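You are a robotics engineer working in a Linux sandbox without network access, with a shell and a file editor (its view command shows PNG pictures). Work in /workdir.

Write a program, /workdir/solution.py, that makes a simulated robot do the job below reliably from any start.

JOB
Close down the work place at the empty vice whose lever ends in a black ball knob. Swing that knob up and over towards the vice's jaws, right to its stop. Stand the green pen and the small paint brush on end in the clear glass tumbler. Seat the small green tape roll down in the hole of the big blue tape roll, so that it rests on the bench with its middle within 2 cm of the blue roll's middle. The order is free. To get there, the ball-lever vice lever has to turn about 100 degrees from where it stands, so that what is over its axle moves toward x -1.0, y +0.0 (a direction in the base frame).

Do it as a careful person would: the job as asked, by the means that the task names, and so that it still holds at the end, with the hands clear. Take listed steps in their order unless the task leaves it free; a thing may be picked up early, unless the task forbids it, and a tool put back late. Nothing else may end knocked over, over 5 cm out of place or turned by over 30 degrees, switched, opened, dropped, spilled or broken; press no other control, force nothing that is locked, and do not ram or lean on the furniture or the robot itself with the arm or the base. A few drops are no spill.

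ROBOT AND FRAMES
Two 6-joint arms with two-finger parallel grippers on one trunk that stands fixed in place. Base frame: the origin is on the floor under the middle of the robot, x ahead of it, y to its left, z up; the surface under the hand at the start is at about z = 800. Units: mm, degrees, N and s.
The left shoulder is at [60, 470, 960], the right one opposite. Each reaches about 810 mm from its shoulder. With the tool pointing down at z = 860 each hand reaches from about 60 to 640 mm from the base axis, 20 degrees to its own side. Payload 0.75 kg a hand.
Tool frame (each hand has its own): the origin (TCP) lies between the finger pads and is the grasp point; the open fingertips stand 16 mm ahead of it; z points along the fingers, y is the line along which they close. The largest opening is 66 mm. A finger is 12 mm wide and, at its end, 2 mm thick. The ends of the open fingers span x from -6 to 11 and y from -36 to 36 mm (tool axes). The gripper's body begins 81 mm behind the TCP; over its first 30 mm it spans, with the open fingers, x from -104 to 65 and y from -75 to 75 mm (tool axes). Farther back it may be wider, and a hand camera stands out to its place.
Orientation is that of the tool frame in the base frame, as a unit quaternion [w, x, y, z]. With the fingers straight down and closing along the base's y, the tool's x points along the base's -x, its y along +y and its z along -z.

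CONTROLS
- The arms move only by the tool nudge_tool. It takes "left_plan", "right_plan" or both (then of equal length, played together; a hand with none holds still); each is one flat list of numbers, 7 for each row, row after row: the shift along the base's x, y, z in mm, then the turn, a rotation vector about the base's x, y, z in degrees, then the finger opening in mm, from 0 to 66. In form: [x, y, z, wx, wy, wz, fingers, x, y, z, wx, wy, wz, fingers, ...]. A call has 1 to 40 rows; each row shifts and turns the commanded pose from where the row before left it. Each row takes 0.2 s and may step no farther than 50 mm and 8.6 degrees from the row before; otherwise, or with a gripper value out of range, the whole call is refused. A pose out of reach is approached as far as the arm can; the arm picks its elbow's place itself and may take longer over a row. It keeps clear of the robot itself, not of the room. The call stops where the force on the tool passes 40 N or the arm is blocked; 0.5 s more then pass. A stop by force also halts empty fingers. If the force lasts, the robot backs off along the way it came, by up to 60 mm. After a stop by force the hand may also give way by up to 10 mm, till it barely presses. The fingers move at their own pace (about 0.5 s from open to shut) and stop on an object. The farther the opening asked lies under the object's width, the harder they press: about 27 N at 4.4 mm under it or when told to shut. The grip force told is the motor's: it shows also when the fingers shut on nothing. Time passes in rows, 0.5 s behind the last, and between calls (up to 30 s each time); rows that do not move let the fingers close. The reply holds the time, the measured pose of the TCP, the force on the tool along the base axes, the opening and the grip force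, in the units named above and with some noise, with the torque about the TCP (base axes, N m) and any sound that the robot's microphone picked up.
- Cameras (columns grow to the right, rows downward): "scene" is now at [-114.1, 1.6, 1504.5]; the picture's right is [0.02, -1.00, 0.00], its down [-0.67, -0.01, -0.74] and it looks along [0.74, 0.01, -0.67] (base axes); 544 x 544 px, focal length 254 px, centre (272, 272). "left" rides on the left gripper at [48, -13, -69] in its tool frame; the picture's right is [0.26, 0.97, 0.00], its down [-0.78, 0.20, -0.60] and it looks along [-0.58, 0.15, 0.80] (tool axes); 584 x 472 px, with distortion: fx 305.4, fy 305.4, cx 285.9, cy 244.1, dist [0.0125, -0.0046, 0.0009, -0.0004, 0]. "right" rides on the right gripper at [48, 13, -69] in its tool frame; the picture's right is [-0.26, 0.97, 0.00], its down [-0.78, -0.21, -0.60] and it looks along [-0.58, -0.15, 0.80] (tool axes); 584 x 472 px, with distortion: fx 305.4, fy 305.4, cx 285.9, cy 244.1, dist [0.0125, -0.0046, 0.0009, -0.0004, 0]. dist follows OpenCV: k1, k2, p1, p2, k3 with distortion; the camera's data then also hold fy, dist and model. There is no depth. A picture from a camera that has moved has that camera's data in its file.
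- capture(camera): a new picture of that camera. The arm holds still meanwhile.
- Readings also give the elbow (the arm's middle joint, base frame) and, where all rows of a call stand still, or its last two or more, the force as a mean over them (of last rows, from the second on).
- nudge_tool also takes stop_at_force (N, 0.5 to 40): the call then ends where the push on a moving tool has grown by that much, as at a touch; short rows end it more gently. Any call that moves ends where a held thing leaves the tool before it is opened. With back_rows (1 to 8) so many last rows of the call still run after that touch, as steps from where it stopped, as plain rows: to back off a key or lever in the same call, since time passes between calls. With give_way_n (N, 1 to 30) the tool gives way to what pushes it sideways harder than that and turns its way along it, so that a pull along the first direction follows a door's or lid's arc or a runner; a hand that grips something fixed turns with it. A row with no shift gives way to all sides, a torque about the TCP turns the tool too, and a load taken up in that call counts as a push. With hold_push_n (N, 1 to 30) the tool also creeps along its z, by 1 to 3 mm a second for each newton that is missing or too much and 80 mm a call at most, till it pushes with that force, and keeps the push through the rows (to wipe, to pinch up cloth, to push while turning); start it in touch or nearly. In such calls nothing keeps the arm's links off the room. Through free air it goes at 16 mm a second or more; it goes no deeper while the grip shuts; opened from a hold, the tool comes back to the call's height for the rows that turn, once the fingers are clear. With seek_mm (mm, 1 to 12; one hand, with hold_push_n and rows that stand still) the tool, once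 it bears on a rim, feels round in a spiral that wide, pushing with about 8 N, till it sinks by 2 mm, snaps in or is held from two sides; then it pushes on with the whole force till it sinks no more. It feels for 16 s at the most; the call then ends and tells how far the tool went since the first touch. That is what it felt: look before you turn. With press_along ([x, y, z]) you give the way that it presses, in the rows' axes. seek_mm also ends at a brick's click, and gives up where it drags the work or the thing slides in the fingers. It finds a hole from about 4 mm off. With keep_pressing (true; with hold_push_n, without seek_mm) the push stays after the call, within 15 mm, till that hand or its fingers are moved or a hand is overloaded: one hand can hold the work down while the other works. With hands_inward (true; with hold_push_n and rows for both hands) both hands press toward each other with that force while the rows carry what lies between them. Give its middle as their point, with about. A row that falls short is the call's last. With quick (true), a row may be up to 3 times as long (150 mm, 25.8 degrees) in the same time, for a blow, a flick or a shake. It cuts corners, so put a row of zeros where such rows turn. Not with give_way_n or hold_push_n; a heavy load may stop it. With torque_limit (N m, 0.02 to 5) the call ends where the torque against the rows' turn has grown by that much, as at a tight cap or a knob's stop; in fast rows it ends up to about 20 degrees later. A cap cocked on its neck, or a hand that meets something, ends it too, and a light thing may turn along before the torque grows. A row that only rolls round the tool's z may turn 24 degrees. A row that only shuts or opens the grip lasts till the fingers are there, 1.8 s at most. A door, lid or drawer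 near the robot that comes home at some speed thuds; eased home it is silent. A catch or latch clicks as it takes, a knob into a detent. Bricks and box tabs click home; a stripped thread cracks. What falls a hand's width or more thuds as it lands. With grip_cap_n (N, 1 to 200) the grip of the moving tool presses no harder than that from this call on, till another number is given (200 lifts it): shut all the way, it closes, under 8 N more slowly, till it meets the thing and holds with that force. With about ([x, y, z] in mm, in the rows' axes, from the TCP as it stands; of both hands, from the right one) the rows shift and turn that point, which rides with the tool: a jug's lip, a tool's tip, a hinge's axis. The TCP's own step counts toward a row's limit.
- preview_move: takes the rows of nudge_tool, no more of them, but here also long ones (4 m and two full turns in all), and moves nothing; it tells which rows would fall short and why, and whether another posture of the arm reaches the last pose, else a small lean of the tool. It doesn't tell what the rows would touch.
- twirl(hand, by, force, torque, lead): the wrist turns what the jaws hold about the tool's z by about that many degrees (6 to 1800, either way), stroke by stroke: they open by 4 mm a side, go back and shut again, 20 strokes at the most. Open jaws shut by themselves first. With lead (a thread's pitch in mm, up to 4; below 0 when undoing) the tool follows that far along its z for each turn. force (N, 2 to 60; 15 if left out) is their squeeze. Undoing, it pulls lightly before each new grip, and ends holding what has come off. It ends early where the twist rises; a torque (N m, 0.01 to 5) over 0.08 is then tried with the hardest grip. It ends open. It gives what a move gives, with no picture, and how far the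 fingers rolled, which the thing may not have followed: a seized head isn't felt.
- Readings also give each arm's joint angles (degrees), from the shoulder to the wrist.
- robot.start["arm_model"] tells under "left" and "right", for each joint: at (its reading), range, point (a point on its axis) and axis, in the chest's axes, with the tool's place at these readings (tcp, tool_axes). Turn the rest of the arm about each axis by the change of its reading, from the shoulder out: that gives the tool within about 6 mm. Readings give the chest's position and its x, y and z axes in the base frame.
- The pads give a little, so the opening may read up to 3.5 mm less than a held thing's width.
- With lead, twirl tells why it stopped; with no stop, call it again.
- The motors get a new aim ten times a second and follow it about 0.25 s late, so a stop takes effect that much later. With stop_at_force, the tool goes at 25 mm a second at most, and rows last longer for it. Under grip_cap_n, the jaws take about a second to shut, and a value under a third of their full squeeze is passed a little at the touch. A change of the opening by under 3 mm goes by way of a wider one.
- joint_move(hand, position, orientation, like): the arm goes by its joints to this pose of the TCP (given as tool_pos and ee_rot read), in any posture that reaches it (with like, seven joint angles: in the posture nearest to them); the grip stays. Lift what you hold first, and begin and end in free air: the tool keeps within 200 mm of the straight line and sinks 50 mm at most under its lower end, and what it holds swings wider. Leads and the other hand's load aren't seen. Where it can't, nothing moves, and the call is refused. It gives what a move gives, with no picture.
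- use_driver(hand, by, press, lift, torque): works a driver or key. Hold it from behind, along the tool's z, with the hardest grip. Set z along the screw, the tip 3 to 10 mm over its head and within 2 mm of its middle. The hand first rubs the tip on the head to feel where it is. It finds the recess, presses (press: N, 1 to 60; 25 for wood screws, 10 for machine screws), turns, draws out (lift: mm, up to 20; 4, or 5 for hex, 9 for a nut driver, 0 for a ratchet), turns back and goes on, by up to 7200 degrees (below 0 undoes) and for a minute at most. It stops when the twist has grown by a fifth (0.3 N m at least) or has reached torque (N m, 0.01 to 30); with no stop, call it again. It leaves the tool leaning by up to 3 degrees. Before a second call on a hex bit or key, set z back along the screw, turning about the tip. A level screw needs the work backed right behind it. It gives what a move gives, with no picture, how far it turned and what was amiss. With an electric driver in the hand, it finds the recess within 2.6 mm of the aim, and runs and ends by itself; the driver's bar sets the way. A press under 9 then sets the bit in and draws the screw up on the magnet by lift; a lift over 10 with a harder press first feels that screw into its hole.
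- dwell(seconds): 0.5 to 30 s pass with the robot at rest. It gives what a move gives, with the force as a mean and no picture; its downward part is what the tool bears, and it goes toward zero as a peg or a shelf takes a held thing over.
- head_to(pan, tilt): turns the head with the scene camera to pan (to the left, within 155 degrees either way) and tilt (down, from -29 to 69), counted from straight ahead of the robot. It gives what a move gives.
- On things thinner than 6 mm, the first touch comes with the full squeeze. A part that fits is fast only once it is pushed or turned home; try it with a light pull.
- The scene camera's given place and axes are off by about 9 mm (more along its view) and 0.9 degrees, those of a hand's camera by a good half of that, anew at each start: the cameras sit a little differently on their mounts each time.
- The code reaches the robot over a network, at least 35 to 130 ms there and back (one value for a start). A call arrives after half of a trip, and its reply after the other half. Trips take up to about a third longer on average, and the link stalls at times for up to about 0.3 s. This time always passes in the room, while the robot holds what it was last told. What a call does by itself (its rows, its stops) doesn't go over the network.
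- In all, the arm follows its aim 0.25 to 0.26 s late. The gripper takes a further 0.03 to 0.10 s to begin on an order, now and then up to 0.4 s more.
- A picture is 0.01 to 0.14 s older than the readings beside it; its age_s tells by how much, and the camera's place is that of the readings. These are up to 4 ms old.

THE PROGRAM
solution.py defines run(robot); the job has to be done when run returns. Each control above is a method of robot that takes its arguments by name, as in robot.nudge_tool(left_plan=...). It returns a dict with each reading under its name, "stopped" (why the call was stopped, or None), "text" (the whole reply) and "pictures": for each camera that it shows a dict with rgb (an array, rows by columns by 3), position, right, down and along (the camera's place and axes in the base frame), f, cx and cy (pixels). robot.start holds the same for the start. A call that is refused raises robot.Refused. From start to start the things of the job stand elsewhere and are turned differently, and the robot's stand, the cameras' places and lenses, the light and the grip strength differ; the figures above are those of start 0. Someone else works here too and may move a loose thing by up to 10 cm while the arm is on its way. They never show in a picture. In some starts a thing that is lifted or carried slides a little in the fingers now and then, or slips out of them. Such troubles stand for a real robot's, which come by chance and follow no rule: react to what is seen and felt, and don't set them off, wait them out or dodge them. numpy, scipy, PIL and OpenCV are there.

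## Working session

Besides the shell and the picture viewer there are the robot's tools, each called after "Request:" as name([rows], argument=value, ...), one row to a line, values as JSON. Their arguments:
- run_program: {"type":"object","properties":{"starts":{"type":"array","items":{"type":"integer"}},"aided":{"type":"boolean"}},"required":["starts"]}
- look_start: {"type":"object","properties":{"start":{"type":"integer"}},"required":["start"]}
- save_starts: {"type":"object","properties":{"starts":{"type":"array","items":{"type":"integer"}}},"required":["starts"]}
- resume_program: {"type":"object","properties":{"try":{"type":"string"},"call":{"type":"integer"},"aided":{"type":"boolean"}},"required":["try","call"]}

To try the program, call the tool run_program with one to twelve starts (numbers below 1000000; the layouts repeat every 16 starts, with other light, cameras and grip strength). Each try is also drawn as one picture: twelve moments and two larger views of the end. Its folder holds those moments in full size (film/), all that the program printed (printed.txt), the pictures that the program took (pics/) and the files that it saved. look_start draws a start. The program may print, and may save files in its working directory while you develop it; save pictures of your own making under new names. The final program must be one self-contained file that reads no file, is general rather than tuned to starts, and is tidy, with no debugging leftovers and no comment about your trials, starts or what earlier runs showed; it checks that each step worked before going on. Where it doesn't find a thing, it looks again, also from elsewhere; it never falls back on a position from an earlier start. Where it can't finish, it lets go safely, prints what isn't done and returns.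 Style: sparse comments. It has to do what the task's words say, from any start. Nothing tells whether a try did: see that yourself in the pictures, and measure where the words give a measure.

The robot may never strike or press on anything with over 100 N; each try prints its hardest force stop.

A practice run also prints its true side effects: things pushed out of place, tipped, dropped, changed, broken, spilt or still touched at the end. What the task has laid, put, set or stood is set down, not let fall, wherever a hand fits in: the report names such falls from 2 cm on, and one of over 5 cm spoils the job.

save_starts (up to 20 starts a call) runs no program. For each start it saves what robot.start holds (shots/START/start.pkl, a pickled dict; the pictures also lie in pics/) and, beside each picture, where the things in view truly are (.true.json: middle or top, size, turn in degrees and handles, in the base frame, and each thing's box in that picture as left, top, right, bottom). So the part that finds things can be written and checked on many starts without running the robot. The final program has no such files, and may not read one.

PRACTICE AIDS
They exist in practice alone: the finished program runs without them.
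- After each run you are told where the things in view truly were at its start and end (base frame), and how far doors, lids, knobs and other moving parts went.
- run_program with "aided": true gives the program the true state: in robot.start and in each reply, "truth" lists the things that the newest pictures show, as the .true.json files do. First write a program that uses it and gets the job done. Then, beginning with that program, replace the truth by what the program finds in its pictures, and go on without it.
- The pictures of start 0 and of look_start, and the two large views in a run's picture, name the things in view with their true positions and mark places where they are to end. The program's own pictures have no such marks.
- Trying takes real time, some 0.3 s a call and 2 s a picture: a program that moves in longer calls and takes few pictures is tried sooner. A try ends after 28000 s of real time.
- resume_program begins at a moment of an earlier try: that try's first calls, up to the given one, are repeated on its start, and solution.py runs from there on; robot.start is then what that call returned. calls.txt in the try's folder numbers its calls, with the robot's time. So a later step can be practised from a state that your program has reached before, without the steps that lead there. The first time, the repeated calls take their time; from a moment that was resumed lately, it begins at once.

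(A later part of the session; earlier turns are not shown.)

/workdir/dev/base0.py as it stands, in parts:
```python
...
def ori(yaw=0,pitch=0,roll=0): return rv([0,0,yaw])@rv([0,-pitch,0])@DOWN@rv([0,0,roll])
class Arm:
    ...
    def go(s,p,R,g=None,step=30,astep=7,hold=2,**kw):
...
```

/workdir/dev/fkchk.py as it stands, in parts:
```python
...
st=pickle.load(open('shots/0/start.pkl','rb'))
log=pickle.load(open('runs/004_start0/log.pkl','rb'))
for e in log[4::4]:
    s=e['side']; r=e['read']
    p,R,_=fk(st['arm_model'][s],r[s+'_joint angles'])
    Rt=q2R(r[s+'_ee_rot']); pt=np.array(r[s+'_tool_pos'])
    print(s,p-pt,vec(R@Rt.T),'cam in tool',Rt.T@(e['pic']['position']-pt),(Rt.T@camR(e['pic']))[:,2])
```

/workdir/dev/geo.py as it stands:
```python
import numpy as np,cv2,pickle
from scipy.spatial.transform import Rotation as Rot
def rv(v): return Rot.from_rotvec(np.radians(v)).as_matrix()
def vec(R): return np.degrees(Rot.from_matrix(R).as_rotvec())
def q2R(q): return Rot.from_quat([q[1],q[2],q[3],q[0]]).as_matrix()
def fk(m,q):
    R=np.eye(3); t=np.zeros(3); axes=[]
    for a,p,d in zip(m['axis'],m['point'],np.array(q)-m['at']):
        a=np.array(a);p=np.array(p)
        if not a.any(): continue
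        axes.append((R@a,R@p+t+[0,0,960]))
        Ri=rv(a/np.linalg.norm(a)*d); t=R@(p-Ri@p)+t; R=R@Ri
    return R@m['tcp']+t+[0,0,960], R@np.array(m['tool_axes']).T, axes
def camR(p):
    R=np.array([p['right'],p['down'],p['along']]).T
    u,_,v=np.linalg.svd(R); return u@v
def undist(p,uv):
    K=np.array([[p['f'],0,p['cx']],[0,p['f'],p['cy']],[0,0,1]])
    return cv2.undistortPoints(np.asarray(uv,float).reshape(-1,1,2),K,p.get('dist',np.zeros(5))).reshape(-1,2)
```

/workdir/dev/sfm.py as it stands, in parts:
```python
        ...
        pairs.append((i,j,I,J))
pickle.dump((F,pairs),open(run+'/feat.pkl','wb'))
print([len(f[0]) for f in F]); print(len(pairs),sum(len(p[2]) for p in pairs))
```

```bash
cd /workdir; cat > dev/ba.py <<'E'
import sys
from geo import *
import scipy.sparse as sp, scipy.sparse.linalg as spl
from scipy.optimize import least_squares
np.set_printoptions(precision=1,suppress=True,linewidth=200)
run=sys.argv[1]
log=pickle.load(open(run+'/log.pkl','rb'))
F,pairs=pickle.load(open(run+'/feat.pkl','rb'))
N=len(log)
R0=np.array([camR(e['pic']) for e in log]); C0=np.array([e['pic']['position'] for e in log])
def rays(i,x,R): 
    r=np.c_[x,np.ones(len(x))]@R[i].T; return r/np.linalg.norm(r,axis=1)[:,None]
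def pixel(p,R,C,P):
    c=(P-C)@R; x=c[:2]/c[2]
    return np.array([p['cx'],p['cy']])+p['f']*x*(1+(0.0125*(x@x)-0.0046*(x@x)**2 if 'dist' in p else 0)),c[2]
def anchors(R,C,tol):
    out=[]
    for i,e in enumerate(log):
        p=e['pic']; rgb=p['rgb'].astype(float); r,g,b=rgb.transpose(2,0,1)
        white=((r>150)&(r>0.8*b)&(g>0.95*r)).astype(np.uint8)
        green=((g>1.3*r)&(g>1.2*b)&(g>45)).astype(np.uint8)
        tan=((r>b*1.1)&(g>b*1.0)&(r>130)).astype(np.uint8)
        black=(rgb.max(2)<70).astype(np.uint8); black=cv2.morphologyEx(cv2.morphologyEx(black,cv2.MORPH_CLOSE,np.ones((3,3))),cv2.MORPH_OPEN,np.ones((3,3)))
        for name,m,P,area,fill in [('s1',white,(509,-36,800.5),None,0),('s2',white,(543,-139,800.5),None,0),('g',tan,(290,371,819),None,1),('b',tan,(422,290,825),None,1)]:
            P=np.array(P,float); uv,z=pixel(p,R[i],C[i],P)
            if z<30: continue
            cs,_=cv2.findContours(m,cv2.RETR_EXTERNAL,cv2.CHAIN_APPROX_NONE); best=None
            for c in cs:
                if len(c)<16 or c.min()<2 or c[:,0,0].max()>rgb.shape[1]-3 or c[:,0,1].max()>rgb.shape[0]-3: continue
                d=rays(i,undist(p,c[:,0]+0.5),R); Q=C[i]+d*((P[2]-C[i][2])/d[:,2])[:,None]
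                q=Q[:,:2].astype(np.float32); M=cv2.moments(q)
                if M['m00']<100: continue
                cen=np.array([M['m10'],M['m01']])/M['m00']; A=M['m00']
                if A<0.93*cv2.contourArea(cv2.convexHull(q)): continue
                if np.linalg.norm(cen-P[:2])<tol: best=(cen,A)
            if best:
                c=(np.r_[best[0],P[2]]-C[i])@R[i]; out.append((name,i,P,c[:2]/c[2],best[1]))
    keep=[]
    for n in set(o[0] for o in out):
        med=np.median([o[4] for o in out if o[0]==n])
        keep+=[o for o in out if o[0]==n and abs(o[4]/med-1)<0.25]
    return keep
def tracks(R,C,tol):
    par={}
    def find(a):
        while par.setdefault(a,a)!=a: a=par[a]
        return a
    for i,j,I,J in pairs:
        a=rays(i,F[i][0][I],R); b=rays(j,F[j][0][J],R); t=C[j]-C[i]
        n=np.cross(a,t); n/=np.linalg.norm(n,axis=1)[:,None]+1e-9
        e=np.abs((n*b).sum(1))
        ok=(e<tol)|(np.linalg.norm(t)<15)
        if ok.sum()<5: continue
        for x,y in zip(I[ok],J[ok]): par[find((i,x))]=find((j,y))
    T={}
    for a in list(par): T.setdefault(find(a),[]).append(a)
    obs=[];P=[]
    for t in T.values():
        if len(set(a[0] for a in t))<max(3,len(t)*0.6): continue
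        d=np.array([rays(i,F[i][0][[k]],R)[0] for i,k in t]); c=C[[i for i,k in t]]
        w=np.ones(len(t))
        for it in range(4):
            M=(np.eye(3)-d[:,:,None]*d[:,None,:])*w[:,None,None]
            X=np.linalg.solve(M.sum(0)+1e-9*np.eye(3),np.einsum('nij,nj->i',M,c))
            v=X-c; dist=np.linalg.norm(v,axis=1); e=np.linalg.norm(v/dist[:,None]-d,axis=1); w=1/(1+(e/tol*2)**2)
        ok=e<tol
        if ok.sum()<3 or X[2]<740 or X[2]>1100 or dist.min()<80 or dist.max()>1500 or np.ptp(d[ok],axis=0).max()<0.12: continue
        for (i,k),o in zip(t,ok):
            if o: obs.append((i,len(P),*F[i][0][k]))
        P.append(X)
    return np.array(obs),np.array(P)
def skew(v):
    S=np.zeros(v.shape[:-1]+(3,3)); S[...,0,1]=-v[...,2];S[...,0,2]=v[...,1];S[...,1,2]=-v[...,0]; return S-np.swapaxes(S,-1,-2)
R,C=R0.copy(),C0.copy()
for tol,sc,at in [(0.08,6,35),(0.04,3,25),(0.02,1.5,15),(0.012,1,10),(0.008,0.7,8)]:
    obs,P=tracks(R,C,tol); an=anchors(R,C,at); names=sorted(set(a[0] for a in an)); n0=len(P)
    AP=np.array([[a[2] for a in an if a[0]==n][0] for n in names]); P=np.vstack([P,AP])
    obs=np.vstack([obs,[(a[1],n0+names.index(a[0]),*a[3]) for a in an]])
    ci=obs[:,0].astype(int); pi=obs[:,1].astype(int)
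    for it in range(12):
        v=P[pi]-C[ci]; c=np.einsum('nji,nj->ni',R[ci],v); x=c[:,:2]/c[:,2:]
        r=(x-obs[:,2:])*300; w=1/np.sqrt(1+(r**2).sum(1)/sc**2)*np.where(pi>=n0,2,1)/0.6
        D=np.zeros((len(v),2,3)); D[:,0,0]=D[:,1,1]=1; D[:,:,2]=-x; D*=(300/c[:,2]*w)[:,None,None]
        JP=D@np.swapaxes(R[ci],1,2); JR=JP@skew(v)*np.pi/180
        J=np.concatenate([-JP,JR,JP],2); cols=np.concatenate([ci[:,None]*6+np.arange(6),6*N+pi[:,None]*3+np.arange(3)],1)
        A=sp.csr_matrix((J.ravel(),(np.repeat(np.arange(2*len(v)),9),np.repeat(cols,2,0).ravel())),shape=(2*len(v),6*N+3*len(P)))
        pw=np.r_[np.tile([1/20]*3+[1/6]*3,N),np.full(3*n0,1e-2),np.full(3*len(AP),5)]
        pr=np.r_[np.c_[C-C0,[vec(a@b.T) for a,b in zip(R,R0)]].ravel(),np.zeros(3*n0),(P[n0:]-AP).ravel()]
        H=(A.T@A+sp.diags(pw**2)).tocsc(); d=-spl.spsolve(H,A.T@(r*w[:,None]).ravel()+pw**2*pr)
        dc=d[:6*N].reshape(N,6); C=C+dc[:,:3]; R=rv(dc[:,3:])@R; P=P+d[6*N:].reshape(-1,3)
    print(len(obs),len(P),len(an),np.median(np.linalg.norm(r,axis=1)),np.median(np.linalg.norm(r[pi>=n0],axis=1)))
good=np.bincount(ci[np.linalg.norm(r,axis=1)<1.2],minlength=N)
res=[]
for i,e in enumerate(log):
    s=e['side']
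    if s=='scene': print(s,good[i],C[i]-C0[i],vec(R[i]@R0[i].T)); continue
    Rt=q2R(e['read'][s+'_ee_rot']); pt=np.array(e['read'][s+'_tool_pos'])
    E=R[i]@R0[i].T; tcp=C[i]+E@(pt-C0[i])
    print(s,'%4d'%good[i],pt.round(),'dTCP',tcp-pt,'rot',vec(E),'intool',Rt.T@(tcp-pt),Rt.T@vec(E),'q',np.array(e['read'][s+'_joint angles'])[[0,1,3,4,5,6]].round())
pickle.dump((R,C,good,P),open(run+'/ba.pkl','wb'))
E
python3 dev/ba.py runs/004_start0; python3 dev/ba.py runs/004_start16
```

```text
2723 585 40 0.6327010234891899 0.43704340021410004
2778 593 43 0.51139646820292 0.26639787748000315
2713 579 43 0.43896835728372835 0.2165706736242767
2613 567 43 0.37768226580421355 0.18760952480894882
2377 527 43 0.3208490699782645 0.1492723789746113
scene 66 [  8.3  -4.8 -20.4] [ 0.2 -0.6  0.4]
scene 53 [ 11.7  -1.3 -20.4] [ 0.1 -0.6  0.5]
scene 59 [  2.9  -8.8 -22.5] [ 0.3 -0.7  0.4]
scene 65 [  4.8  -6.1 -22.9] [ 0.3 -0.5  0.4]
right   26 [ 260. -399. 1102.] dTCP [-7.6  4.7  8.6] rot [3.5 3.6 1. ] intool [ 7.6  4.6 -8.6] [-3.5  3.6 -1. ] q [ 20. -27. 108.  -0.  99.  20.]
right   39 [ 257. -302. 1100.] dTCP [-7.1  3.4 10.7] rot [1.8 4.6 0.7] intool [  7.1   3.3 -10.7] [-1.8  4.6 -0.8] q [ 41. -18. 101.  -0.  98.  41.]
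right   59 [ 258. -201. 1098.] dTCP [-6.6  0.9  8.2] rot [0.8 4.5 0.8] intool [ 6.6  0.8 -8.2] [-0.8  4.5 -0.8] q [54. -4. 88. -0. 97. 54.]
right   73 [ 259. -101. 1077.] dTCP [-5.3 -3.1  6.9] rot [0.4 4.2 0.9] intool [ 5.2 -3.2 -6.9] [-0.4  4.2 -0.9] q [62. 13. 70. -0. 98. 62.]
right   69 [ 337. -101. 1047.] dTCP [-4.5 -1.4  8.3] rot [0.9 4.3 0.7] intool [ 4.5 -1.6 -8.3] [-0.9  4.3 -0.8] q [53. 22. 62. -0. 97. 54.]
right   55 [ 398. -149. 1003.] dTCP [-4.1 -1.   8.4] rot [1.8 4.3 0.3] intool [ 4.  -1.1 -8.4] [-1.8  4.3 -0.3] q [44. 22. 71. -0. 87. 44.]
right   58 [ 398. -150.  933.] dTCP [-4.1 -1.3  7.1] rot [ 1.9  3.9 -0.5] intool [ 4.  -1.3 -7.1] [-1.8  3.9  0.5] q [44. 24. 81. -0. 75. 44.]
right   40 [ 399. -150.  930.] dTCP [-8.2 -4.   7.7] rot [ 1.4  3.9 -0.5] intool [ 8.8  2.2 -7.7] [-3.5  2.1  0.5] q [43. 24. 82. -0. 74.  4.]
right   41 [ 397. -150.  929.] dTCP [-9.5 -8.8  8.2] rot [ 1.1  3.6 -0.5] intool [10.3  7.9 -8.2] [-3.8 -0.4  0.5] q [ 43.  24.  82.   0.  74. -37.]
right    9 [ 397. -152.  927.] dTCP [ -7.5 -13.1   8.9] rot [ 0.8  2.9 -0.9] intool [ 5.2 14.3 -8.7] [-1.7 -2.5  0.8] q [ 43.  24.  82.   0.  75. -87.]
right   43 [ 399. -151.  927.] dTCP [-8.4 -4.1  7.8] rot [ 1.4  3.8 -0.5] intool [ 9.1  2.3 -7.8] [-3.5  2.1  0.5] q [43. 24. 82.  0. 74.  3.]
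right   19 [ 398. -153.  927.] dTCP [-0.6 -2.   7.2] rot [ 2.4  3.7 -0.5] intool [-0.5 -2.2 -7.1] [-0.2  4.4  0.4] q [44. 24. 82. -1. 75. 73.]
right    0 [ 398. -200.  915.] dTCP [0. 0. 0.] rot [0. 0. 0.] intool [0. 0. 0.] [ 0.  0. -0.] q [ 39.  21.  90.  -1.  72. 118.]
right   54 [ 397. -152.  928.] dTCP [-4.1 -1.4  7.2] rot [ 1.9  3.9 -0.6] intool [ 4.1 -1.5 -7.2] [-1.9  3.9  0.6] q [44. 24. 82. -0. 74. 44.]
right   17 [ 329. -152.  917.] dTCP [-4.4 -0.5  7.9] rot [ 1.   4.1 -1. ] intool [ 4.5 -0.7 -7.8] [-1.1  4.2  0.9] q [50. 17. 95. -0. 70. 50.]
right   54 [ 395. -151.  927.] dTCP [-4.2 -1.2  7. ] rot [ 1.8  3.8 -0.6] intool [ 4.2 -1.3 -7. ] [-1.8  3.8  0.5] q [44. 24. 82. -0. 74. 44.]
right   18 [ 396. -219.  916.] dTCP [-3.9  1.9  8. ] rot [ 1.4  4.  -1. ] intool [ 4.1  1.7 -8. ] [-1.5  4.1  0.9] q [37. 18. 94. -0. 70. 37.]
right   61 [ 398. -152.  927.] dTCP [-4.1 -1.6  7.8] rot [ 2.   3.9 -0.6] intool [ 4.1 -1.7 -7.8] [-2.   3.9  0.5] q [44. 24. 82. -0. 74. 43.]
right   12 [ 400. -150.  872.] dTCP [-7.6 -3.8 -5.6] rot [ 2.4 -0.6 -0.4] intool [ 7.7 -3.7  5.5] [-2.4 -0.6  0.5] q [44. 28. 87. -0. 65. 43.]
right   32 [ 396. -153.  908.] dTCP [-4.2 -1.   7.2] rot [ 2.   3.8 -0.7] intool [ 4.4 -1.3 -7.1] [-2.   3.8  0.5] q [44. 26. 82. -0. 74. 43.]
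right   36 [ 398. -150.  935.] dTCP [-9.6 -7.6  4.7] rot [ 0.8  3.4 -0.9] intool [10.1  1.4 -8.3] [-2.5  1.8  1.8] q [43. 13. 99.  1. 50. -2.]
right   34 [ 400. -100.  954.] dTCP [ -4.8 -13.2  -1.1] rot [ 0.2  3.1 -1.2] intool [10.7 -5.9 -6.9] [-1.2  2.1  2.4] q [ 48.  10. 106.  -5.  26.   7.]
right   24 [398. -13. 995.] dTCP [ -4.8 -12.9  -0.6] rot [-0.2  3.1 -0.8] intool [ 9.8 -3.5 -8.9] [-1.1  2.   2.3] q [53. 17. 92.  2. 27. -3.]
right   33 [ 399.  -11. 1045.] dTCP [ -9.4 -10.2   4.7] rot [0.5 3.6 1.1] intool [11.3  1.9 -9.1] [-3.4  1.7  0.1] q [53. 32. 49.  1. 80. -2.]
right   13 [ 329. -196.  936.] dTCP [-6.6  0.6 10.8] rot [ 1.1  4.8 -1. ] intool [ 7.8  5.2 -8.6] [-4.3  2.6 -0.5] q [45. 22. 85.  0. 93.  0.]
right    0 [ 278. -300.  895.] dTCP [0. 0. 0.] rot [0. 0. 0.] intool [0. 0. 0.] [0. 0. 0.] q [ 31.   6. 119.  10.  74.  26.]
right    0 [ 278. -302.  897.] dTCP [0. 0. 0.] rot [0. 0. 0.] intool [0. 0. 0.] [0. 0. 0.] q [ 49. -13. 140. -23.  43.  64.]
right   16 [ 258. -481. 1149.] dTCP [-7.   7.2  6. ] rot [4.4 2.  1.6] intool [ 6.9  7.2 -6.1] [-4.4  2.  -1.6] q [ -3. -28.  99.   0. 108.  -3.]
left  101 [ 259.  402. 1106.] dTCP [-9.  -1.4  6.9] rot [-0.6 -2.6  3.7] intool [ 9.  -1.5 -6.9] [ 0.6 -2.6 -3.6] q [ 18. -28. 108.   1. 100.  18.]
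left  131 [ 256.  304. 1103.] dTCP [-10.3  -4.2   6. ] rot [-1.3 -2.1  3.6] intool [10.3 -4.3 -5.9] [ 1.4 -2.2 -3.6] q [ 40. -19. 101.   0.  98.  40.]
left  114 [ 257.  204. 1102.] dTCP [-11.5  -5.2   5.4] rot [-1.8 -1.7  3.6] intool [11.5 -5.2 -5.4] [ 1.8 -1.7 -3.6] q [53. -5. 88.  0. 97. 53.]
left   99 [ 336.  203. 1052.] dTCP [-10.3  -3.8   6.2] rot [-1.5 -2.   3.5] intool [10.3 -3.8 -6.2] [ 1.5 -2.  -3.5] q [44.  5. 86.  0. 90. 44.]
left  101 [299. 300. 998.] dTCP [-9.1 -2.5  6.8] rot [-1.2 -2.3  3.6] intool [ 9.2 -2.5 -6.6] [ 1.2 -2.2 -3.6] q [ 35. -10. 114.   0.  78.  35.]
left   38 [287. 371. 931.] dTCP [-7.7  0.3  7.3] rot [-1.2 -2.4  3.5] intool [ 7.8  0.3 -7.2] [ 1.2 -2.4 -3.4] q [ 23. -15. 131.   1.  64.  23.]
left   20 [288. 372. 931.] dTCP [-4.7  3.1  6.8] rot [-0.5 -2.5  3.5] intool [ 5.7 -0.8 -6.8] [-1.2 -2.3 -3.4] q [ 23. -15. 131.   1.  64. -18.]
left   54 [287. 372. 931.] dTCP [-7.5 -5.4  7.4] rot [-0.9 -2.6  3.6] intool [ 9.2  0.7 -7.4] [ 2.3 -1.4 -3.6] q [ 24. -15. 132.  -0.  64.  63.]
left   14 [288. 372. 877.] dTCP [-7.3  0.9  7.8] rot [-1.5 -2.   3.3] intool [ 7.2  0.8 -7.9] [ 1.4 -2.1 -3.3] q [ 23.  -9. 138.   1.  50.  22.]
left   51 [286. 304. 946.] dTCP [-8.7 -2.1  6.9] rot [-1.2 -2.1  3.5] intool [ 8.8 -2.1 -6.8] [ 1.3 -2.1 -3.5] q [ 36. -10. 123.   1.  67.  36.]
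left   34 [395. 272. 952.] dTCP [-8.6 -2.   7.6] rot [-1.  -2.2  3.5] intool [ 8.6 -2.1 -7.6] [ 1.  -2.3 -3.5] q [ 30.   9. 100.   1.  71.  30.]
left   33 [396. 273. 952.] dTCP [-5.5  1.7  7.3] rot [-0.8 -2.2  3.6] intool [ 5.3 -2.3 -7.3] [-0.8 -2.2 -3.6] q [ 30.   9. 100.   1.  72. -10.]
left   43 [ 400.  200. 1042.] dTCP [-11.9   0.6   7.4] rot [-2.7 -1.1  2.6] intool [  5.8  -5.6 -11.5] [ 0.4 -2.4 -3.1] q [ 40.  -3. 102.  -6.  53.  12.]
left   16 [ 515.  132. 1078.] dTCP [-20.    0.9   6.3] rot [-3.5 -0.9  1.6] intool [  6.8  -9.5 -17.5] [ 0.4 -2.6 -3. ] q [ 39.  12.  85. -10.  35.  14.]
left    7 [ 616.  114. 1064.] dTCP [-22.5   1.8   9.1] rot [-4.2 -0.2  2.2] intool [  2.6 -10.  -22.1] [-0.1 -2.3 -4.1] q [33. 27. 69. -5. 25.  6.]
left   47 [ 403.  199. 1093.] dTCP [-12.5   0.8   7.4] rot [-2.8 -1.1  2.6] intool [  6.2  -5.7 -11.9] [ 0.3 -2.3 -3.2] q [40. -4. 93. -5. 62. 11.]
left   52 [ 261.  482. 1149.] dTCP [-8.7  1.8  7.2] rot [ 0.3 -2.6  3.7] intool [ 8.8  1.6 -7.2] [-0.3 -2.7 -3.6] q [ -4. -26.  98.   1. 109.  -4.]
2764 608 39 0.5403987370899179 0.4255260221760795
2816 615 43 0.44769088429413106 0.2982967923250972
2755 605 43 0.37567394296230183 0.2210785785562688
2672 593 43 0.3270391720572706 0.19293216180256323
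2504 559 43 0.27268529147999526 0.17608912870761906
scene 43 [-12.4  -2.7   3.7] [ 0.1 -0.1 -0.1]
scene 31 [-7.3 -9.4  2.7] [0.2 0.1 0.1]
scene 46 [-14.3  -0.2   7. ] [ 0.  -0.2 -0.1]
scene 35 [-12.   -7.5   5.6] [ 0.3 -0.2 -0. ]
right   27 [ 261. -402. 1106.] dTCP [-4.3  6.3  2.4] rot [2.6 2.4 1.5] intool [ 4.3  6.3 -2.3] [-2.6  2.4 -1.5] q [ 18. -27. 107.   1. 100.  18.]
right   38 [ 255. -305. 1107.] dTCP [-3.5 -0.1  4. ] rot [1.6 3.5 1.4] intool [ 3.5 -0.  -4. ] [-1.6  3.6 -1.4] q [ 40. -19. 101.   1.  98.  40.]
right   71 [ 256. -207. 1105.] dTCP [-2.5 -2.9  3. ] rot [0.5 3.6 1.2] intool [ 2.5 -2.9 -3. ] [-0.5  3.7 -1.2] q [53. -6. 88.  0. 97. 53.]
right   69 [ 259. -104. 1083.] dTCP [-0.2 -4.8  2. ] rot [-0.2  3.6  1.2] intool [ 0.2 -4.7 -2. ] [ 0.2  3.6 -1.2] q [61. 11. 71.  0. 97. 61.]
right   81 [ 335. -104. 1053.] dTCP [-0.1 -4.8  2.2] rot [0.5 3.6 1.2] intool [ 0.1 -4.8 -2.2] [-0.5  3.6 -1.2] q [53. 20. 64.  0. 96. 53.]
right   65 [ 398. -152. 1009.] dTCP [-1.  -4.1  1.9] rot [1.3 3.4 0.7] intool [ 0.9 -4.1 -2. ] [-1.3  3.4 -0.6] q [43. 20. 72.  0. 87. 43.]
right   58 [ 398. -152.  939.] dTCP [-1.6 -5.2  1.3] rot [ 1.4  3.2 -0.1] intool [ 1.5 -5.1 -1.4] [-1.4  3.2  0.1] q [43. 22. 82.  0. 74. 43.]
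right   56 [ 396. -154.  934.] dTCP [-2.3 -6.3  1.2] rot [ 2.1  3.4 -0.1] intool [ 5.8 -3.3 -1.3] [-3.8  1.3  0.1] q [43. 23. 82.  1. 75.  3.]
right   44 [ 396. -155.  934.] dTCP [-2.1 -7.4  2. ] rot [ 2.3  4.1 -0.1] intool [ 7.7  0.8 -1.9] [-4.5 -1.5  0. ] q [ 43.  23.  82.   1.  76. -37.]
right    7 [ 397. -156.  934.] dTCP [ 0.8 -7.5  3.3] rot [1.6 5.3 0. ] intool [ 6.2  4.2 -3.2] [-3.  -4.6 -0.2] q [ 43.  24.  80.   0.  77. -87.]
right   50 [ 398. -154.  928.] dTCP [-2.4 -6.2  1.5] rot [ 2.1  3.4 -0.1] intool [ 5.9 -3.2 -1.4] [-3.8  1.3  0.1] q [43. 24. 82.  1. 75.  2.]
right   28 [ 399. -155.  925.] dTCP [-1.9 -7.6 -0.1] rot [ 2.2  2.8 -0.1] intool [-2.1 -7.6  0.2] [-0.6  3.5  0. ] q [43. 24. 82. -0. 74. 73.]
right    5 [ 397. -203.  922.] dTCP [-1.2 -4.4  0.3] rot [ 0.8  3.3 -0.5] intool [-4.2 -2.  -0.1] [3.1 1.4 0.4] q [ 39.  19.  91.  -1.  72. 119.]
right   55 [ 396. -156.  933.] dTCP [-1.7 -5.1  1.3] rot [ 1.4  3.2 -0.1] intool [ 1.7 -5.1 -1.3] [-1.4  3.2  0.2] q [43. 23. 83.  0. 74. 43.]
right   19 [ 329. -154.  922.] dTCP [-2.4 -4.9  1.7] rot [ 0.7  3.3 -0.5] intool [ 2.4 -4.9 -1.6] [-0.7  3.4  0.5] q [50. 16. 96.  0. 70. 49.]
right   61 [ 395. -155.  933.] dTCP [-1.4 -5.3  1.1] rot [ 1.5  3.2 -0.1] intool [ 1.4 -5.3 -1.2] [-1.5  3.2  0.2] q [43. 22. 83.  0. 74. 43.]
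right   38 [ 397. -223.  924.] dTCP [-2.3 -3.6  1.7] rot [ 1.8  3.1 -0.4] intool [ 2.4 -3.6 -1.6] [-1.8  3.1  0.3] q [36. 16. 95.  0. 70. 36.]
right   56 [ 394. -156.  932.] dTCP [-1.6 -5.3  1.2] rot [ 1.5  3.2 -0.2] intool [ 1.6 -5.3 -1.3] [-1.5  3.2  0.2] q [43. 22. 84.  0. 73. 43.]
right   28 [ 397. -154.  879.] dTCP [-1.1 -5.1  1.3] rot [ 1.1  3.1 -0.7] intool [ 1.  -5.1 -1.4] [-1.1  3.1  0.7] q [43. 26. 88.  0. 65. 43.]
right   50 [ 394. -156.  915.] dTCP [-1.6 -5.1  1.3] rot [ 1.6  3.2 -0.2] intool [ 1.7 -5.1 -1.1] [-1.7  3.2  0.1] q [43. 25. 83.  0. 74. 43.]
right   42 [ 397. -153.  941.] dTCP [-0.6 -7.6  0.2] rot [ 1.4  3.2 -0.5] intool [ 5.5 -4.9 -2.1] [-2.9  1.2  1.5] q [43. 12. 99.  2. 51. -4.]
right   36 [ 399. -104.  960.] dTCP [  5.1 -11.   -4.8] rot [ 0.9  2.8 -0.9] intool [  6.3 -11.4   1.1] [-1.5  1.3  2.3] q [ 48.   9. 106.  -2.  27.   3.]
right   40 [396. -17. 999.] dTCP [  6.8 -10.   -4.5] rot [ 0.8  2.8 -0.2] intool [  6.2 -11.3   0. ] [-1.8  0.9  2.1] q [52. 16. 92.  6. 28. -7.]
right   50 [ 399.  -13. 1051.] dTCP [ 1.4 -8.4 -0.7] rot [1.1 3.5 1.6] intool [ 6.  -5.9 -1.4] [-3.8  1.1 -0.4] q [53. 32. 48.  2. 81. -2.]
right   14 [ 330. -202.  944.] dTCP [-3.7 -5.9  5.6] rot [ 2.9  4.2 -0.6] intool [ 8.4 -1.5 -2.7] [-4.9  1.  -1.3] q [44. 22. 85.  1. 94. -1.]
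right   10 [ 278. -303.  902.] dTCP [-7.9  7.2  8.1] rot [-0.1 -0.2 -0.9] intool [10.3  7.2 -4.7] [-0.3 -0.2  0.9] q [ 30.   5. 119.  10.  75.  25.]
right    0 [ 278. -304.  903.] dTCP [-0.  0.  0.] rot [ 0.  0. -0.] intool [ 0.  0. -0.] [-0.  0.  0.] q [ 48. -15. 140. -21.  43.  61.]
right   13 [ 257. -482. 1156.] dTCP [-3.   9.7  0.8] rot [3.6 0.8 2.1] intool [ 3.   9.7 -0.6] [-3.6  0.9 -2.1] q [ -4. -28.  98.   1. 110.  -4.]
left   97 [ 258.  400. 1105.] dTCP [-6.8 -8.6  3.2] rot [-0.2 -2.2  3.4] intool [ 6.8 -8.7 -3.2] [ 0.2 -2.2 -3.4] q [ 19. -28. 108.   0. 100.  19.]
left  118 [ 257.  305. 1102.] dTCP [ -7.8 -10.9   2.9] rot [-0.9 -1.8  3.3] intool [  7.8 -11.   -2.8] [ 0.9 -1.8 -3.3] q [ 40. -19. 101.   0.  97.  40.]
left   93 [ 257.  204. 1102.] dTCP [ -9.7 -12.4   3. ] rot [-1.3 -1.4  3.3] intool [  9.7 -12.4  -3. ] [ 1.3 -1.4 -3.3] q [53. -5. 88.  0. 97. 53.]
left   95 [ 336.  202. 1052.] dTCP [ -8.8 -11.3   2.8] rot [-1.1 -1.7  3.3] intool [  8.8 -11.3  -2.8] [ 1.1 -1.7 -3.3] q [44.  5. 85.  0. 90. 44.]
left  136 [299. 299. 998.] dTCP [ -7.6 -10.2   2.9] rot [-0.8 -1.9  3.3] intool [  7.6 -10.2  -2.8] [ 0.8 -1.9 -3.3] q [ 35. -10. 114.   0.  78.  35.]
left   64 [286. 369. 931.] dTCP [-6.7 -9.   2.9] rot [-0.3 -2.   3.3] intool [ 6.7 -9.  -2.8] [ 0.4 -2.  -3.3] q [ 24. -14. 131.   0.  64.  23.]
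left   30 [287. 371. 931.] dTCP [-9.2 -2.6  3.3] rot [-0.4 -2.2  3.3] intool [ 5.4 -8.  -3.1] [-1.1 -2.1 -3.3] q [ 23. -15. 131.   1.  64. -18.]
left   43 [288. 372. 930.] dTCP [ -1.4 -12.    2.8] rot [-0.5 -1.8  3.3] intool [ 8.7 -8.4 -2.8] [ 1.5 -1.1 -3.3] q [ 23. -15. 132.   0.  63.  63.]
left   33 [288. 371. 877.] dTCP [-7.4 -8.4  3.1] rot [-0.7 -2.   3.2] intool [ 7.3 -8.4 -3.1] [ 0.7 -2.1 -3.2] q [ 23.  -9. 138.   1.  50.  22.]
left   72 [286. 303. 945.] dTCP [ -7.9 -10.2   3.2] rot [-0.9 -1.8  3.2] intool [  8.  -10.2  -3.1] [ 0.9 -1.8 -3.2] q [ 36. -10. 123.   0.  67.  36.]
left   46 [396. 271. 951.] dTCP [-7.7 -9.9  3.1] rot [-0.6 -1.9  3.3] intool [  7.6 -10.   -3.1] [ 0.6 -2.  -3.2] q [ 30.   9. 100.   0.  71.  30.]
left   58 [396. 272. 952.] dTCP [-9.9 -4.1  2.7] rot [-0.6 -2.2  3.3] intool [ 5.  -9.5 -2.5] [-1.  -2.2 -3.2] q [ 30.   9. 100.   1.  72. -10.]
left   39 [ 400.  201. 1040.] dTCP [-12.8  -5.8   4.6] rot [-2.4 -0.9  2.6] intool [  5.  -11.5  -7.8] [ 0.2 -2.1 -3. ] q [ 40.  -3. 102.  -6.  53.  12.]
left   21 [ 517.  132. 1075.] dTCP [-13.9  -6.1   2.2] rot [-3.3 -0.6  1.8] intool [  4.2 -12.4  -8.1] [ 0.3 -2.2 -3.1] q [ 39.  12.  85. -10.  35.  14.]
left   13 [ 615.  114. 1063.] dTCP [-13.2  -5.9   1.6] rot [-3.2 -0.5  1.4] intool [  3.  -11.8  -8. ] [ 0.1 -2.1 -2.9] q [33. 27. 69. -5. 25.  6.]
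left   45 [ 406.  199. 1093.] dTCP [-12.7  -6.7   3.7] rot [-2.4 -1.1  2.8] intool [  4.8 -12.2  -6.8] [-0.  -2.2 -3.2] q [40. -3. 92. -5. 63. 11.]
left   35 [ 263.  482. 1148.] dTCP [-5.5 -5.7  3. ] rot [ 0.9 -2.2  3.5] intool [ 5.5 -5.7 -2.8] [-0.8 -2.3 -3.5] q [ -4. -26.  98.   1. 109.  -4.]
```

```bash
cd /workdir; cat > dev/fit.py <<'E'
from geo import *
from scipy.optimize import least_squares
np.set_printoptions(precision=2,suppress=True,linewidth=200)
import sys
st=pickle.load(open('shots/0/start.pkl','rb'))
def grav(axes,p,R):
    # masses at elbow, wrist, hand
    pts=[(axes[2][1],0.8,2),(axes[4][1],0.5,4),(p-R[:,2]*100,0.7,6)]
    tau=np.zeros(6)
    for c,m,n in pts:
        for j in range(n): tau[j]+=axes[j][0]@np.cross((c-axes[j][1])/1000,[0,0,-9.8*m])
    return tau
for run in ['runs/004_start0','runs/004_start16']:
  log=pickle.load(open(run+'/log.pkl','rb')); R,C,good,P=pickle.load(open(run+'/ba.pkl','rb'))
  for s in ['right','left']:
    m=st['arm_model'][s]; idx=[i for i,e in enumerate(log) if e['side']==s and good[i]>=24]
    D=[]
    for i in idx:
        r=log[i]['read']; q=r[s+'_joint angles']; p,Rt,ax=fk(m,q)
        c0=log[i]['pic']['position']; R0=camR(log[i]['pic'])
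        qp=np.array(log[i-1]['read'][s+'_joint angles'] if log[i-1]['side']==s else q)
        dq=(np.array(q)-qp)[[0,1,3,4,5,6]]
        tcp=C[i]+R[i]@R0.T@(p-c0)
        D.append((ax,p,Rt,tcp-p,vec(R[i]@R0.T),grav(ax,p,Rt),np.tanh(dq/1.0),c0))
    for mode in ['off','off+sag','off+sag+bl','off+sag+bl+dir']:
        A=[];b=[]
        for ax,p,Rt,dp,dr,tau,sg,c0 in D:
            J=np.array([np.r_[np.cross(a,p-o)*np.pi/180,a] for a,o in ax]).T
            M=np.zeros((6,6)); M[:3,:3]=Rt; M[3:,3:]=Rt; M[:3,3:]=np.array([np.cross(Rt[:,k],p-c0)*np.pi/180 for k in range(3)]).T
            cols=[J,M,np.eye(6)]
            if 'sag' in mode: cols.append(J*tau)
            if 'bl' in mode: cols.append(J*np.tanh(tau/0.05))
            if 'dir' in mode: cols.append(J*sg)
            W=np.array([1,1,1,5,5,5])/0.7
            A.append(np.hstack(cols)*W[:,None]); b.append(np.r_[dp,dr]*W)
        A=np.vstack(A); b=np.concatenate(b); sig=np.r_[[3]*6,[4]*3,[.5]*3,[2]*3,[.2]*3,[1]*(A.shape[1]-18)]
        x=np.linalg.solve(A.T@A+np.diag(1/sig**2),A.T@b); res=((b-A@x).reshape(-1,6)/W)
        print(run[-7:],s,mode,'rms',res.std(0)); print('    off',x[:6],'cam',x[6:12],'base',x[12:18],'\n    ',x[18:].reshape(-1,6).tolist().__repr__()[:0],*x[18:].reshape(-1,6))
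E
python3 dev/fit.py
```

```text
_start0 right off rms [0.47 0.61 0.71 0.18 0.19 0.09]
    off [-1.27  0.42 -0.64  3.42  2.19 -1.44] cam [ 1.07  6.59 -9.23 -0.2   0.55 -0.13] base [ 1.58 -5.84 -1.    0.52 -0.24  0.14] 
     
_start0 right off+sag rms [0.53 0.61 0.72 0.16 0.13 0.09]
    off [-1.39  1.24 -2.18  3.47  2.28 -1.5 ] cam [ 0.86  6.42 -9.07 -0.27  0.54 -0.13] base [-0.35 -6.44 -0.59  0.44 -0.29  0.21] 
      [ 0.   -0.08  0.33  0.04 -0.18 -0.  ]
_start0 right off+sag+bl rms [0.54 0.61 0.72 0.15 0.13 0.09]
    off [-1.4   1.12 -1.99  3.47  2.29 -1.5 ] cam [ 0.85  6.45 -9.06 -0.28  0.54 -0.13] base [-0.37 -6.46 -0.6   0.43 -0.28  0.21] 
      [ 0.   -0.08  0.33 -0.   -0.11 -0.  ] [ 0.    0.12 -0.22  0.05 -0.03 -0.05]
_start0 right off+sag+bl+dir rms [0.56 0.63 0.72 0.14 0.12 0.09]
    off [-1.38  1.07 -1.92  3.46  2.28 -1.5 ] cam [ 0.87  6.46 -9.09 -0.28  0.54 -0.13] base [-0.24 -6.43 -0.54  0.45 -0.29  0.2 ] 
      [ 0.   -0.07  0.32 -0.    0.02 -0.  ] [ 0.    0.12 -0.21  0.01 -0.06 -0.05] [-0.    0.   -0.01 -0.04 -0.07 -0.02]
_start0 left off rms [0.59 0.76 0.68 0.13 0.07 0.08]
    off [ 0.15 -0.22  0.14 -0.15 -2.3   3.49] cam [ 6.29  1.26 -6.76  0.25  0.13 -0.14] base [-8.58  0.48 -0.13  0.23 -0.33  0.07] 
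     
_start0 left off+sag rms [0.59 0.79 0.65 0.13 0.06 0.09]
    off [ 0.21 -0.6   0.16 -0.19 -2.43  3.53] cam [ 6.13  1.19 -6.78  0.18  0.15 -0.14] base [-8.01  0.29  0.12  0.16 -0.25  0.09] 
      [ 0.    0.05  0.06 -0.09 -0.05  0.  ]
_start0 left off+sag+bl rms [0.59 0.8  0.64 0.13 0.06 0.08]
    off [ 0.22 -0.55  0.11 -0.19 -2.44  3.56] cam [ 6.11  1.2  -6.82  0.17  0.15 -0.14] base [-7.98  0.33  0.1   0.16 -0.24  0.08] 
      [ 0.    0.06  0.07 -0.01  0.19  0.  ] [ 0.   -0.06  0.01 -0.03 -0.09  0.02]
_start0 left off+sag+bl+dir rms [0.5  0.74 0.55 0.11 0.08 0.09]
    off [ 0.39 -0.62  0.26 -0.24 -2.44  3.78] cam [ 6.75  1.47 -5.96  0.13  0.2  -0.15] base [-6.57  0.38  0.76  0.1  -0.23  0.03] 
      [ 0.    0.05  0.05 -0.02  0.69  0.  ] [ 0.   -0.07  0.03 -0.15 -0.12  0.01] [0.13 0.09 0.01 0.1  0.01 0.11]
start16 right off rms [0.44 0.81 0.66 0.33 0.15 0.07]
    off [-1.54  0.36  0.04  3.6   1.79 -1.72] cam [ 1.65  1.06 -0.6  -0.2  -0.74 -0.06] base [ 3.9  -1.8   3.21  0.23  0.04  0.61] 
     
start16 right off+sag rms [0.45 0.82 0.7  0.32 0.15 0.07]
    off [-1.6   0.79 -0.43  3.62  1.88 -1.74] cam [ 1.6   0.95 -1.11 -0.25 -0.73 -0.06] base [ 3.1  -2.07  2.82  0.17 -0.02  0.64] 
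      [ 0.   -0.04  0.07  0.01 -0.31 -0.  ]
start16 right off+sag+bl rms [0.46 0.84 0.72 0.31 0.14 0.07]
    off [-1.6   0.7  -0.25  3.62  1.86 -1.74] cam [ 1.59  0.95 -1.08 -0.26 -0.75 -0.06] base [ 3.11 -1.95  3.01  0.19 -0.01  0.64] 
      [ 0.   -0.04  0.04 -0.02 -0.97 -0.  ] [ 0.    0.08 -0.03  0.04  0.26 -0.01]
start16 right off+sag+bl+dir rms [0.5  0.84 0.75 0.3  0.14 0.07]
    off [-1.61  0.69  0.07  3.57  1.86 -1.76] cam [ 1.62  1.03 -1.22 -0.29 -0.75 -0.06] base [ 3.09 -1.84  3.04  0.21 -0.01  0.62] 
      [ 0.   -0.04 -0.06 -0.02 -0.91 -0.  ] [ 0.    0.08  0.01 -0.04  0.27 -0.01] [-0.02 -0.   -0.04 -0.07 -0.06 -0.02]
start16 left off rms [0.21 0.28 0.47 0.1  0.06 0.07]
    off [ 0.28 -0.22  0.36 -0.15 -2.49  3.45] cam [ 6.86 -6.61 -3.42 -0.31  0.06 -0.04] base [-5.92  0.61  0.33  0.08  0.06  0.08] 
     
start16 left off+sag rms [0.21 0.31 0.39 0.1  0.06 0.07]
    off [ 0.34 -0.42  0.81 -0.16 -2.48  3.51] cam [ 6.94 -6.67 -3.49 -0.34  0.07 -0.04] base [-5.33  0.69  0.14  0.05  0.08  0.09] 
      [ 0.    0.03 -0.12 -0.33  0.19  0.  ]
start16 left off+sag+bl rms [0.22 0.34 0.38 0.1  0.06 0.06]
    off [ 0.39 -0.4   0.75 -0.18 -2.5   3.62] cam [ 6.94 -6.66 -3.5  -0.34  0.07 -0.04] base [-5.22  0.82  0.14  0.04  0.11  0.03] 
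      [ 0.    0.04 -0.12 -0.02  0.26  0.  ] [ 0.   -0.04  0.08 -0.13 -0.02  0.01]
start16 left off+sag+bl+dir rms [0.21 0.29 0.36 0.1  0.06 0.05]
    off [ 0.41 -0.44  0.87 -0.23 -2.48  3.67] cam [ 7.08 -6.69 -3.41 -0.34  0.05 -0.04] base [-4.79  0.57  0.22 -0.01  0.1   0.01] 
      [ 0.    0.03 -0.14 -0.03  0.58  0.  ] [ 0.   -0.05  0.1  -0.19 -0.03  0.  ] [ 0.06  0.01 -0.03 -0.02 -0.02  0.02]
```

```bash
cd /workdir; cat >> dev/geo.py <<'E'
def ik(m,p,R,q):
    q=np.array(q,float)
    for _ in range(40):
        p0,R0,ax=fk(m,q); e=np.r_[p-p0,vec(R@R0.T)*3]
        J=np.array([np.r_[np.cross(a,p0-o)*np.pi/180,a*3] for a,o in ax]).T
        q[[0,1,3,4,5,6]]+=np.linalg.solve(J.T@J+1e-3*np.eye(6),J.T@e)
    return q
E
cat > dev/fr.py <<'E'
from geo import *
np.set_printoptions(precision=2,suppress=True,linewidth=200)
import sys
st=pickle.load(open('shots/0/start.pkl','rb'))
for run in ['runs/004_start0','runs/004_start16']:
  log=pickle.load(open(run+'/log.pkl','rb'))
  prev=None
  for e in log[4:]:
    s=e['side']; m=st['arm_model'][s]; q=np.array(e['read'][s+'_joint angles']); qc=ik(m,e['cp'],e['cR'],q)
    I=[0,1,3,4,5,6]
    if prev is not None and (s=='right' or run.endswith('t0')): print(s[0],'dq',' '.join('%6.1f'%x for x in (q-prev)[I]),' cmd-q',' '.join('%5.2f'%x for x in (qc-q)[I]))
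    prev=q
E
python3 dev/fr.py
```

```text
r dq   21.0    8.8   -6.7   -0.1   -1.7   21.0  cmd-q -0.36  0.37 -0.43  0.43 -0.60 -0.40
r dq   13.1   14.0  -13.8   -0.1   -0.4   13.1  cmd-q -0.35  0.18 -0.52  0.54 -0.13 -0.40
r dq    8.2   16.8  -17.4    0.0    0.7    8.1  cmd-q -0.41 -0.04 -0.39  0.54 -0.15 -0.36
r dq   -8.6    9.1   -7.7    0.0   -1.0   -8.4  cmd-q -0.53 -0.07 -0.40  0.54 -0.50 -0.68
r dq   -9.6    0.0    8.5    0.0   -9.5   -9.6  cmd-q -0.55  0.28  0.13  0.53 -0.37 -0.70
r dq   -0.1    2.2   10.2    0.0  -12.3    0.0  cmd-q -0.45  0.40 -0.18  0.54 -0.28 -0.71
r dq   -0.3    0.0    0.6    0.4   -0.9  -40.4  cmd-q -0.13  0.40 -0.78  0.11  0.63 -0.28
r dq   -0.1    0.1    0.0    0.5    0.3  -40.3  cmd-q -0.02  0.28 -0.76 -0.43  0.31  0.04
r dq   -0.2    0.3   -0.3    0.0    0.7  -50.1  cmd-q  0.18 -0.05 -0.41 -0.44 -0.44  0.14
r dq    0.0    0.1    0.0   -0.3   -0.7   89.8  cmd-q  0.17 -0.10 -0.48 -0.09  0.33  0.32
r dq    0.4    0.0    0.0   -0.8    0.7   70.4  cmd-q -0.26 -0.12 -0.46  0.75 -0.41 -0.12
r dq   -4.5   -3.6    8.2    0.0   -2.6   45.1  cmd-q -0.57 -2.62  0.94  0.75 -1.34 -0.04
r dq    4.5    3.1   -7.6    0.2    1.8  -74.5  cmd-q -0.25  0.40 -1.08  0.54  0.42 -0.71
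r dq    6.5   -6.6   12.6    0.0   -4.2    6.2  cmd-q -0.17 -1.85  0.06  0.54 -0.28 -0.34
r dq   -6.2    6.6  -12.5    0.0    4.2   -6.4  cmd-q -0.55  0.40 -1.18  0.54  0.42 -0.51
r dq   -6.8   -6.1   11.9    0.0   -4.2   -6.8  cmd-q -0.68 -1.76 -0.22  0.53  0.02 -0.64
r dq    6.5    6.3  -12.2    0.0    4.2    6.4  cmd-q -0.25  0.20 -0.88  0.54  0.42 -0.11
r dq    0.0    4.0    4.7    0.0   -9.1    0.1  cmd-q -0.25  0.24 -0.09  0.54 -0.02 -0.21
r dq    0.1   -1.7   -4.6    0.0    9.2    0.0  cmd-q -0.35 -2.10 -0.98  0.54  0.32 -0.21
r dq   -0.3  -13.2   17.1    1.2  -24.7  -45.7  cmd-q -0.33 -1.81 -0.07  0.21 -0.06 -0.25
r dq    5.0   -3.1    7.4   -5.8  -24.2    9.4  cmd-q -0.05 -1.87 -0.02  0.25 -0.03 -0.27
r dq    4.9    6.5  -14.9    7.3    1.7  -10.4  cmd-q -0.15  0.33 -1.38  0.74  0.75 -0.72
r dq    0.2   14.9  -42.3   -1.6   52.3    1.2  cmd-q -0.06  0.33 -1.53 -0.02  0.96  0.39
r dq   -8.0   -9.1   36.0   -0.5   13.9    2.1  cmd-q -0.40 -1.71 -0.13 -0.10  0.78 -0.05
r dq  -14.4  -16.5   33.4    9.9  -19.1   26.3  cmd-q -0.48 -0.97  0.01  0.43 -0.24 -0.27
r dq   17.8  -18.9   21.3  -33.0  -31.1   37.9  cmd-q -0.58 -0.77  0.14  0.76 -0.97 -0.94
r dq  -52.0  -14.8  -40.9   23.2   65.2  -67.6  cmd-q  0.35  0.64 -0.53 -0.20  0.23  0.50
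l dq   21.4    0.3    8.5    0.6   -8.6   21.7  cmd-q  1.09  0.23  0.87 -0.78 -0.96  0.95
l dq   21.7    8.6   -6.3   -0.3   -2.3   21.6  cmd-q  0.46  1.05 -0.34 -0.47 -0.58  0.42
l dq   13.4   13.7  -13.4   -0.3   -0.4   13.5  cmd-q  0.17  1.16 -0.82 -0.16 -0.12  0.03
l dq   -9.3    9.9   -2.1    0.0   -7.5   -9.4  cmd-q -0.04  1.00 -0.96 -0.17 -0.11 -0.09
l dq   -8.8  -15.2   27.8    0.1  -11.9   -8.9  cmd-q  0.11 -0.44  0.06 -0.27 -0.38  0.16
l dq  -12.1   -4.1   17.7    0.3  -13.8  -12.3  cmd-q  0.40  0.23 -0.06 -0.58 -0.72  0.64
l dq   -0.5   -0.1    0.0    0.3    0.0  -40.6  cmd-q  0.91  0.33 -0.07 -0.91 -0.72  1.27
l dq    0.9   -0.2    0.3   -1.1   -0.4   81.2  cmd-q -0.01  0.52 -0.35  0.25 -0.35  0.02
l dq   -0.7    6.0    6.2    1.0  -13.2  -41.3  cmd-q  0.70  1.99 -0.30 -0.78 -0.84  1.34
l dq   13.0   -0.9  -14.5   -0.2   16.9   13.5  cmd-q  0.67  0.32 -1.10 -0.57  0.11  0.81
l dq   -5.5   18.4  -23.1    0.0    3.7   -5.6  cmd-q  0.17  1.28 -1.51 -0.57  0.57  0.41
l dq   -0.3    0.3   -0.6    0.4    0.7  -40.3  cmd-q  0.48  0.98 -0.92 -1.01 -0.12  0.73
l dq   10.4  -12.0    2.3   -6.6  -18.5   22.7  cmd-q  0.57 -0.90 -0.17 -1.23 -0.14  1.21
l dq   -1.8   14.7  -17.0   -4.5  -18.0    1.3  cmd-q  0.23  0.69 -1.07 -1.76 -0.26  1.74
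l dq   -5.4   15.8  -16.1    5.3  -10.3   -7.8  cmd-q  0.21  0.41 -1.32 -2.20  0.16  2.12
l dq    7.2  -30.9   23.9   -0.4   37.4    5.4  cmd-q  0.57 -0.99  0.01 -0.95  0.21  1.04
l dq  -44.9  -22.9    5.5    6.4   47.0  -15.7  cmd-q  1.65 -0.76  0.36 -1.20 -0.55  1.50
r dq   21.9    7.9   -6.3   -0.1   -1.9   21.7  cmd-q  0.44  1.27  0.17 -0.57 -1.20  0.40
r dq   13.2   13.4  -12.9   -0.3   -0.8   13.3  cmd-q  0.35  1.68 -0.82 -0.26 -0.33  0.20
r dq    8.3   17.0  -17.0   -0.2    0.0    8.2  cmd-q  0.19  1.26 -1.09 -0.06  0.35  0.14
r dq   -8.4    8.9   -7.1    0.0   -1.3   -8.2  cmd-q -0.13  1.43 -1.70 -0.06  0.30 -0.38
r dq   -9.8    0.3    7.8    0.2   -9.1   -9.9  cmd-q  0.05  1.48 -0.47 -0.27  0.03 -0.10
r dq   -0.1    2.0   10.5    0.0  -12.4   -0.1  cmd-q  0.15  1.80 -1.08 -0.26  0.22 -0.01
r dq   -0.3    0.5    0.2    0.6    0.2  -40.4  cmd-q  0.47  1.30 -1.28 -0.89  0.03  0.42
r dq   -0.1    0.4   -0.6    0.3    1.2  -40.1  cmd-q  0.58  0.88 -0.66 -1.23 -1.19  0.54
r dq    0.1    0.7   -1.2   -0.8    1.4  -49.5  cmd-q  0.48  0.15  0.59 -0.44 -2.64  0.04
r dq   -0.1    0.1    1.2    0.6   -2.2   89.1  cmd-q  0.57  0.10 -0.68 -0.99 -0.37  0.92
r dq    0.4   -0.1    0.5   -1.4   -0.7   70.5  cmd-q  0.14  0.18 -1.16  0.45  0.29  0.38
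r dq   -4.3   -5.0    8.7   -0.5   -2.6   45.9  cmd-q -0.37 -0.92 -0.26  0.95 -0.64 -0.34
r dq    4.2    3.5   -7.8    1.1    2.2  -75.8  cmd-q  0.25  1.70 -2.08 -0.16  0.72  0.29
r dq    6.5   -6.7   12.4    0.0   -4.4    6.3  cmd-q  0.33 -0.45 -0.74 -0.16  0.22  0.56
r dq   -6.4    6.6  -12.1    0.0    4.0   -6.3  cmd-q  0.15  1.80 -2.38 -0.16  1.12  0.29
r dq   -7.0   -6.2   11.3    0.2   -3.5   -7.1  cmd-q  0.22 -0.26 -0.82 -0.37  0.02  0.46
r dq    6.9    5.9  -10.8    0.0    3.2    6.9  cmd-q  0.25  2.10 -2.88 -0.36  1.42  0.49
r dq    0.0    4.1    4.2    0.0   -8.5    0.1  cmd-q  0.25  2.04 -1.59 -0.36  0.38  0.39
r dq    0.0   -1.5   -4.9    0.0    9.3   -0.1  cmd-q  0.25 -0.50 -2.18 -0.36  0.62  0.49
r dq   -0.4  -12.6   16.0    1.6  -23.5  -46.4  cmd-q  0.37 -0.81 -0.17 -1.09 -0.96  1.15
r dq    5.0   -3.2    7.3   -3.8  -23.9    7.1  cmd-q  0.65 -0.77 -0.02 -3.05 -1.23  3.43
r dq    4.8    6.8  -14.6    7.7    1.4  -10.5  cmd-q  0.65  1.13 -1.68 -2.96 -0.15  3.08
r dq    0.4   15.8  -44.1   -4.0   53.2    4.7  cmd-q  0.54  0.23 -0.03 -1.32 -0.84  0.69
r dq   -8.4  -10.1   37.5   -1.0   13.1    1.6  cmd-q  0.60 -0.81 -0.13 -0.90 -0.22  0.75
r dq  -14.4  -16.8   33.5    9.6  -19.2   26.2  cmd-q  0.52  0.23 -0.09 -0.07 -1.14  0.63
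r dq   17.7  -19.6   21.6  -31.6  -31.8   35.9  cmd-q  0.52  1.13 -0.26 -1.14 -1.17  1.96
r dq  -52.2  -12.7  -42.7   22.1   66.3  -65.3  cmd-q  1.65  0.44  0.87 -1.00 -1.07  1.10
```

```bash
cd /workdir; cat dev/base0.py > solution.py; cat >> solution.py <<'E'
def run(robot):
    import builtins
    global print
    print=lambda *a:None
    log=[]
    L,Rr=Arm(robot,'left'),Arm(robot,'right')
    def snap(a,tag=''):
        c=robot.capture(camera=a.side)
        log.append(dict(side=a.side,tag=tag,pic=c['pictures'][a.side],read={k:v for k,v in a.r.items() if k not in('pictures','text','truth')},cp=a.cp,cR=a.cR))
    L.go([260,480,1150],ori()); Rr.go([260,-480,1150],ori())
    Rr.go([360,-200,1000],ori(0,0)); Rr.go([380,-200,900],ori(0,-10))
    for g in (66,50,35,20,9,0):
        Rr.go(Rr.cp,Rr.cR,g=g,hold=4); snap(Rr,'finger')
    Rr.go([360,-200,1150],ori(0,0),g=66)
    L.go([300,300,1100],ori(0,0)); L.go([300,250,960],ori(-30,-15))
    for g in (66,50,35,20,9,0):
        L.go(L.cp,L.cR,g=g,hold=4); snap(L,'finger')
    L.go([300,300,1130],ori(0,0),g=66)
    L.go([350,130,1150],ori(-70,75))
    for yaw,g in [(0,66),(45,66),(90,66),(90,10),(135,10),(180,10),(0,10),(-45,10)]:
        Rr.go([400,-130,1130],ori(yaw,0),g=g,hold=3); snap(L,'other')
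    pickle.dump(log,open('log.pkl','wb'))
E
```

```text
(no output)
```

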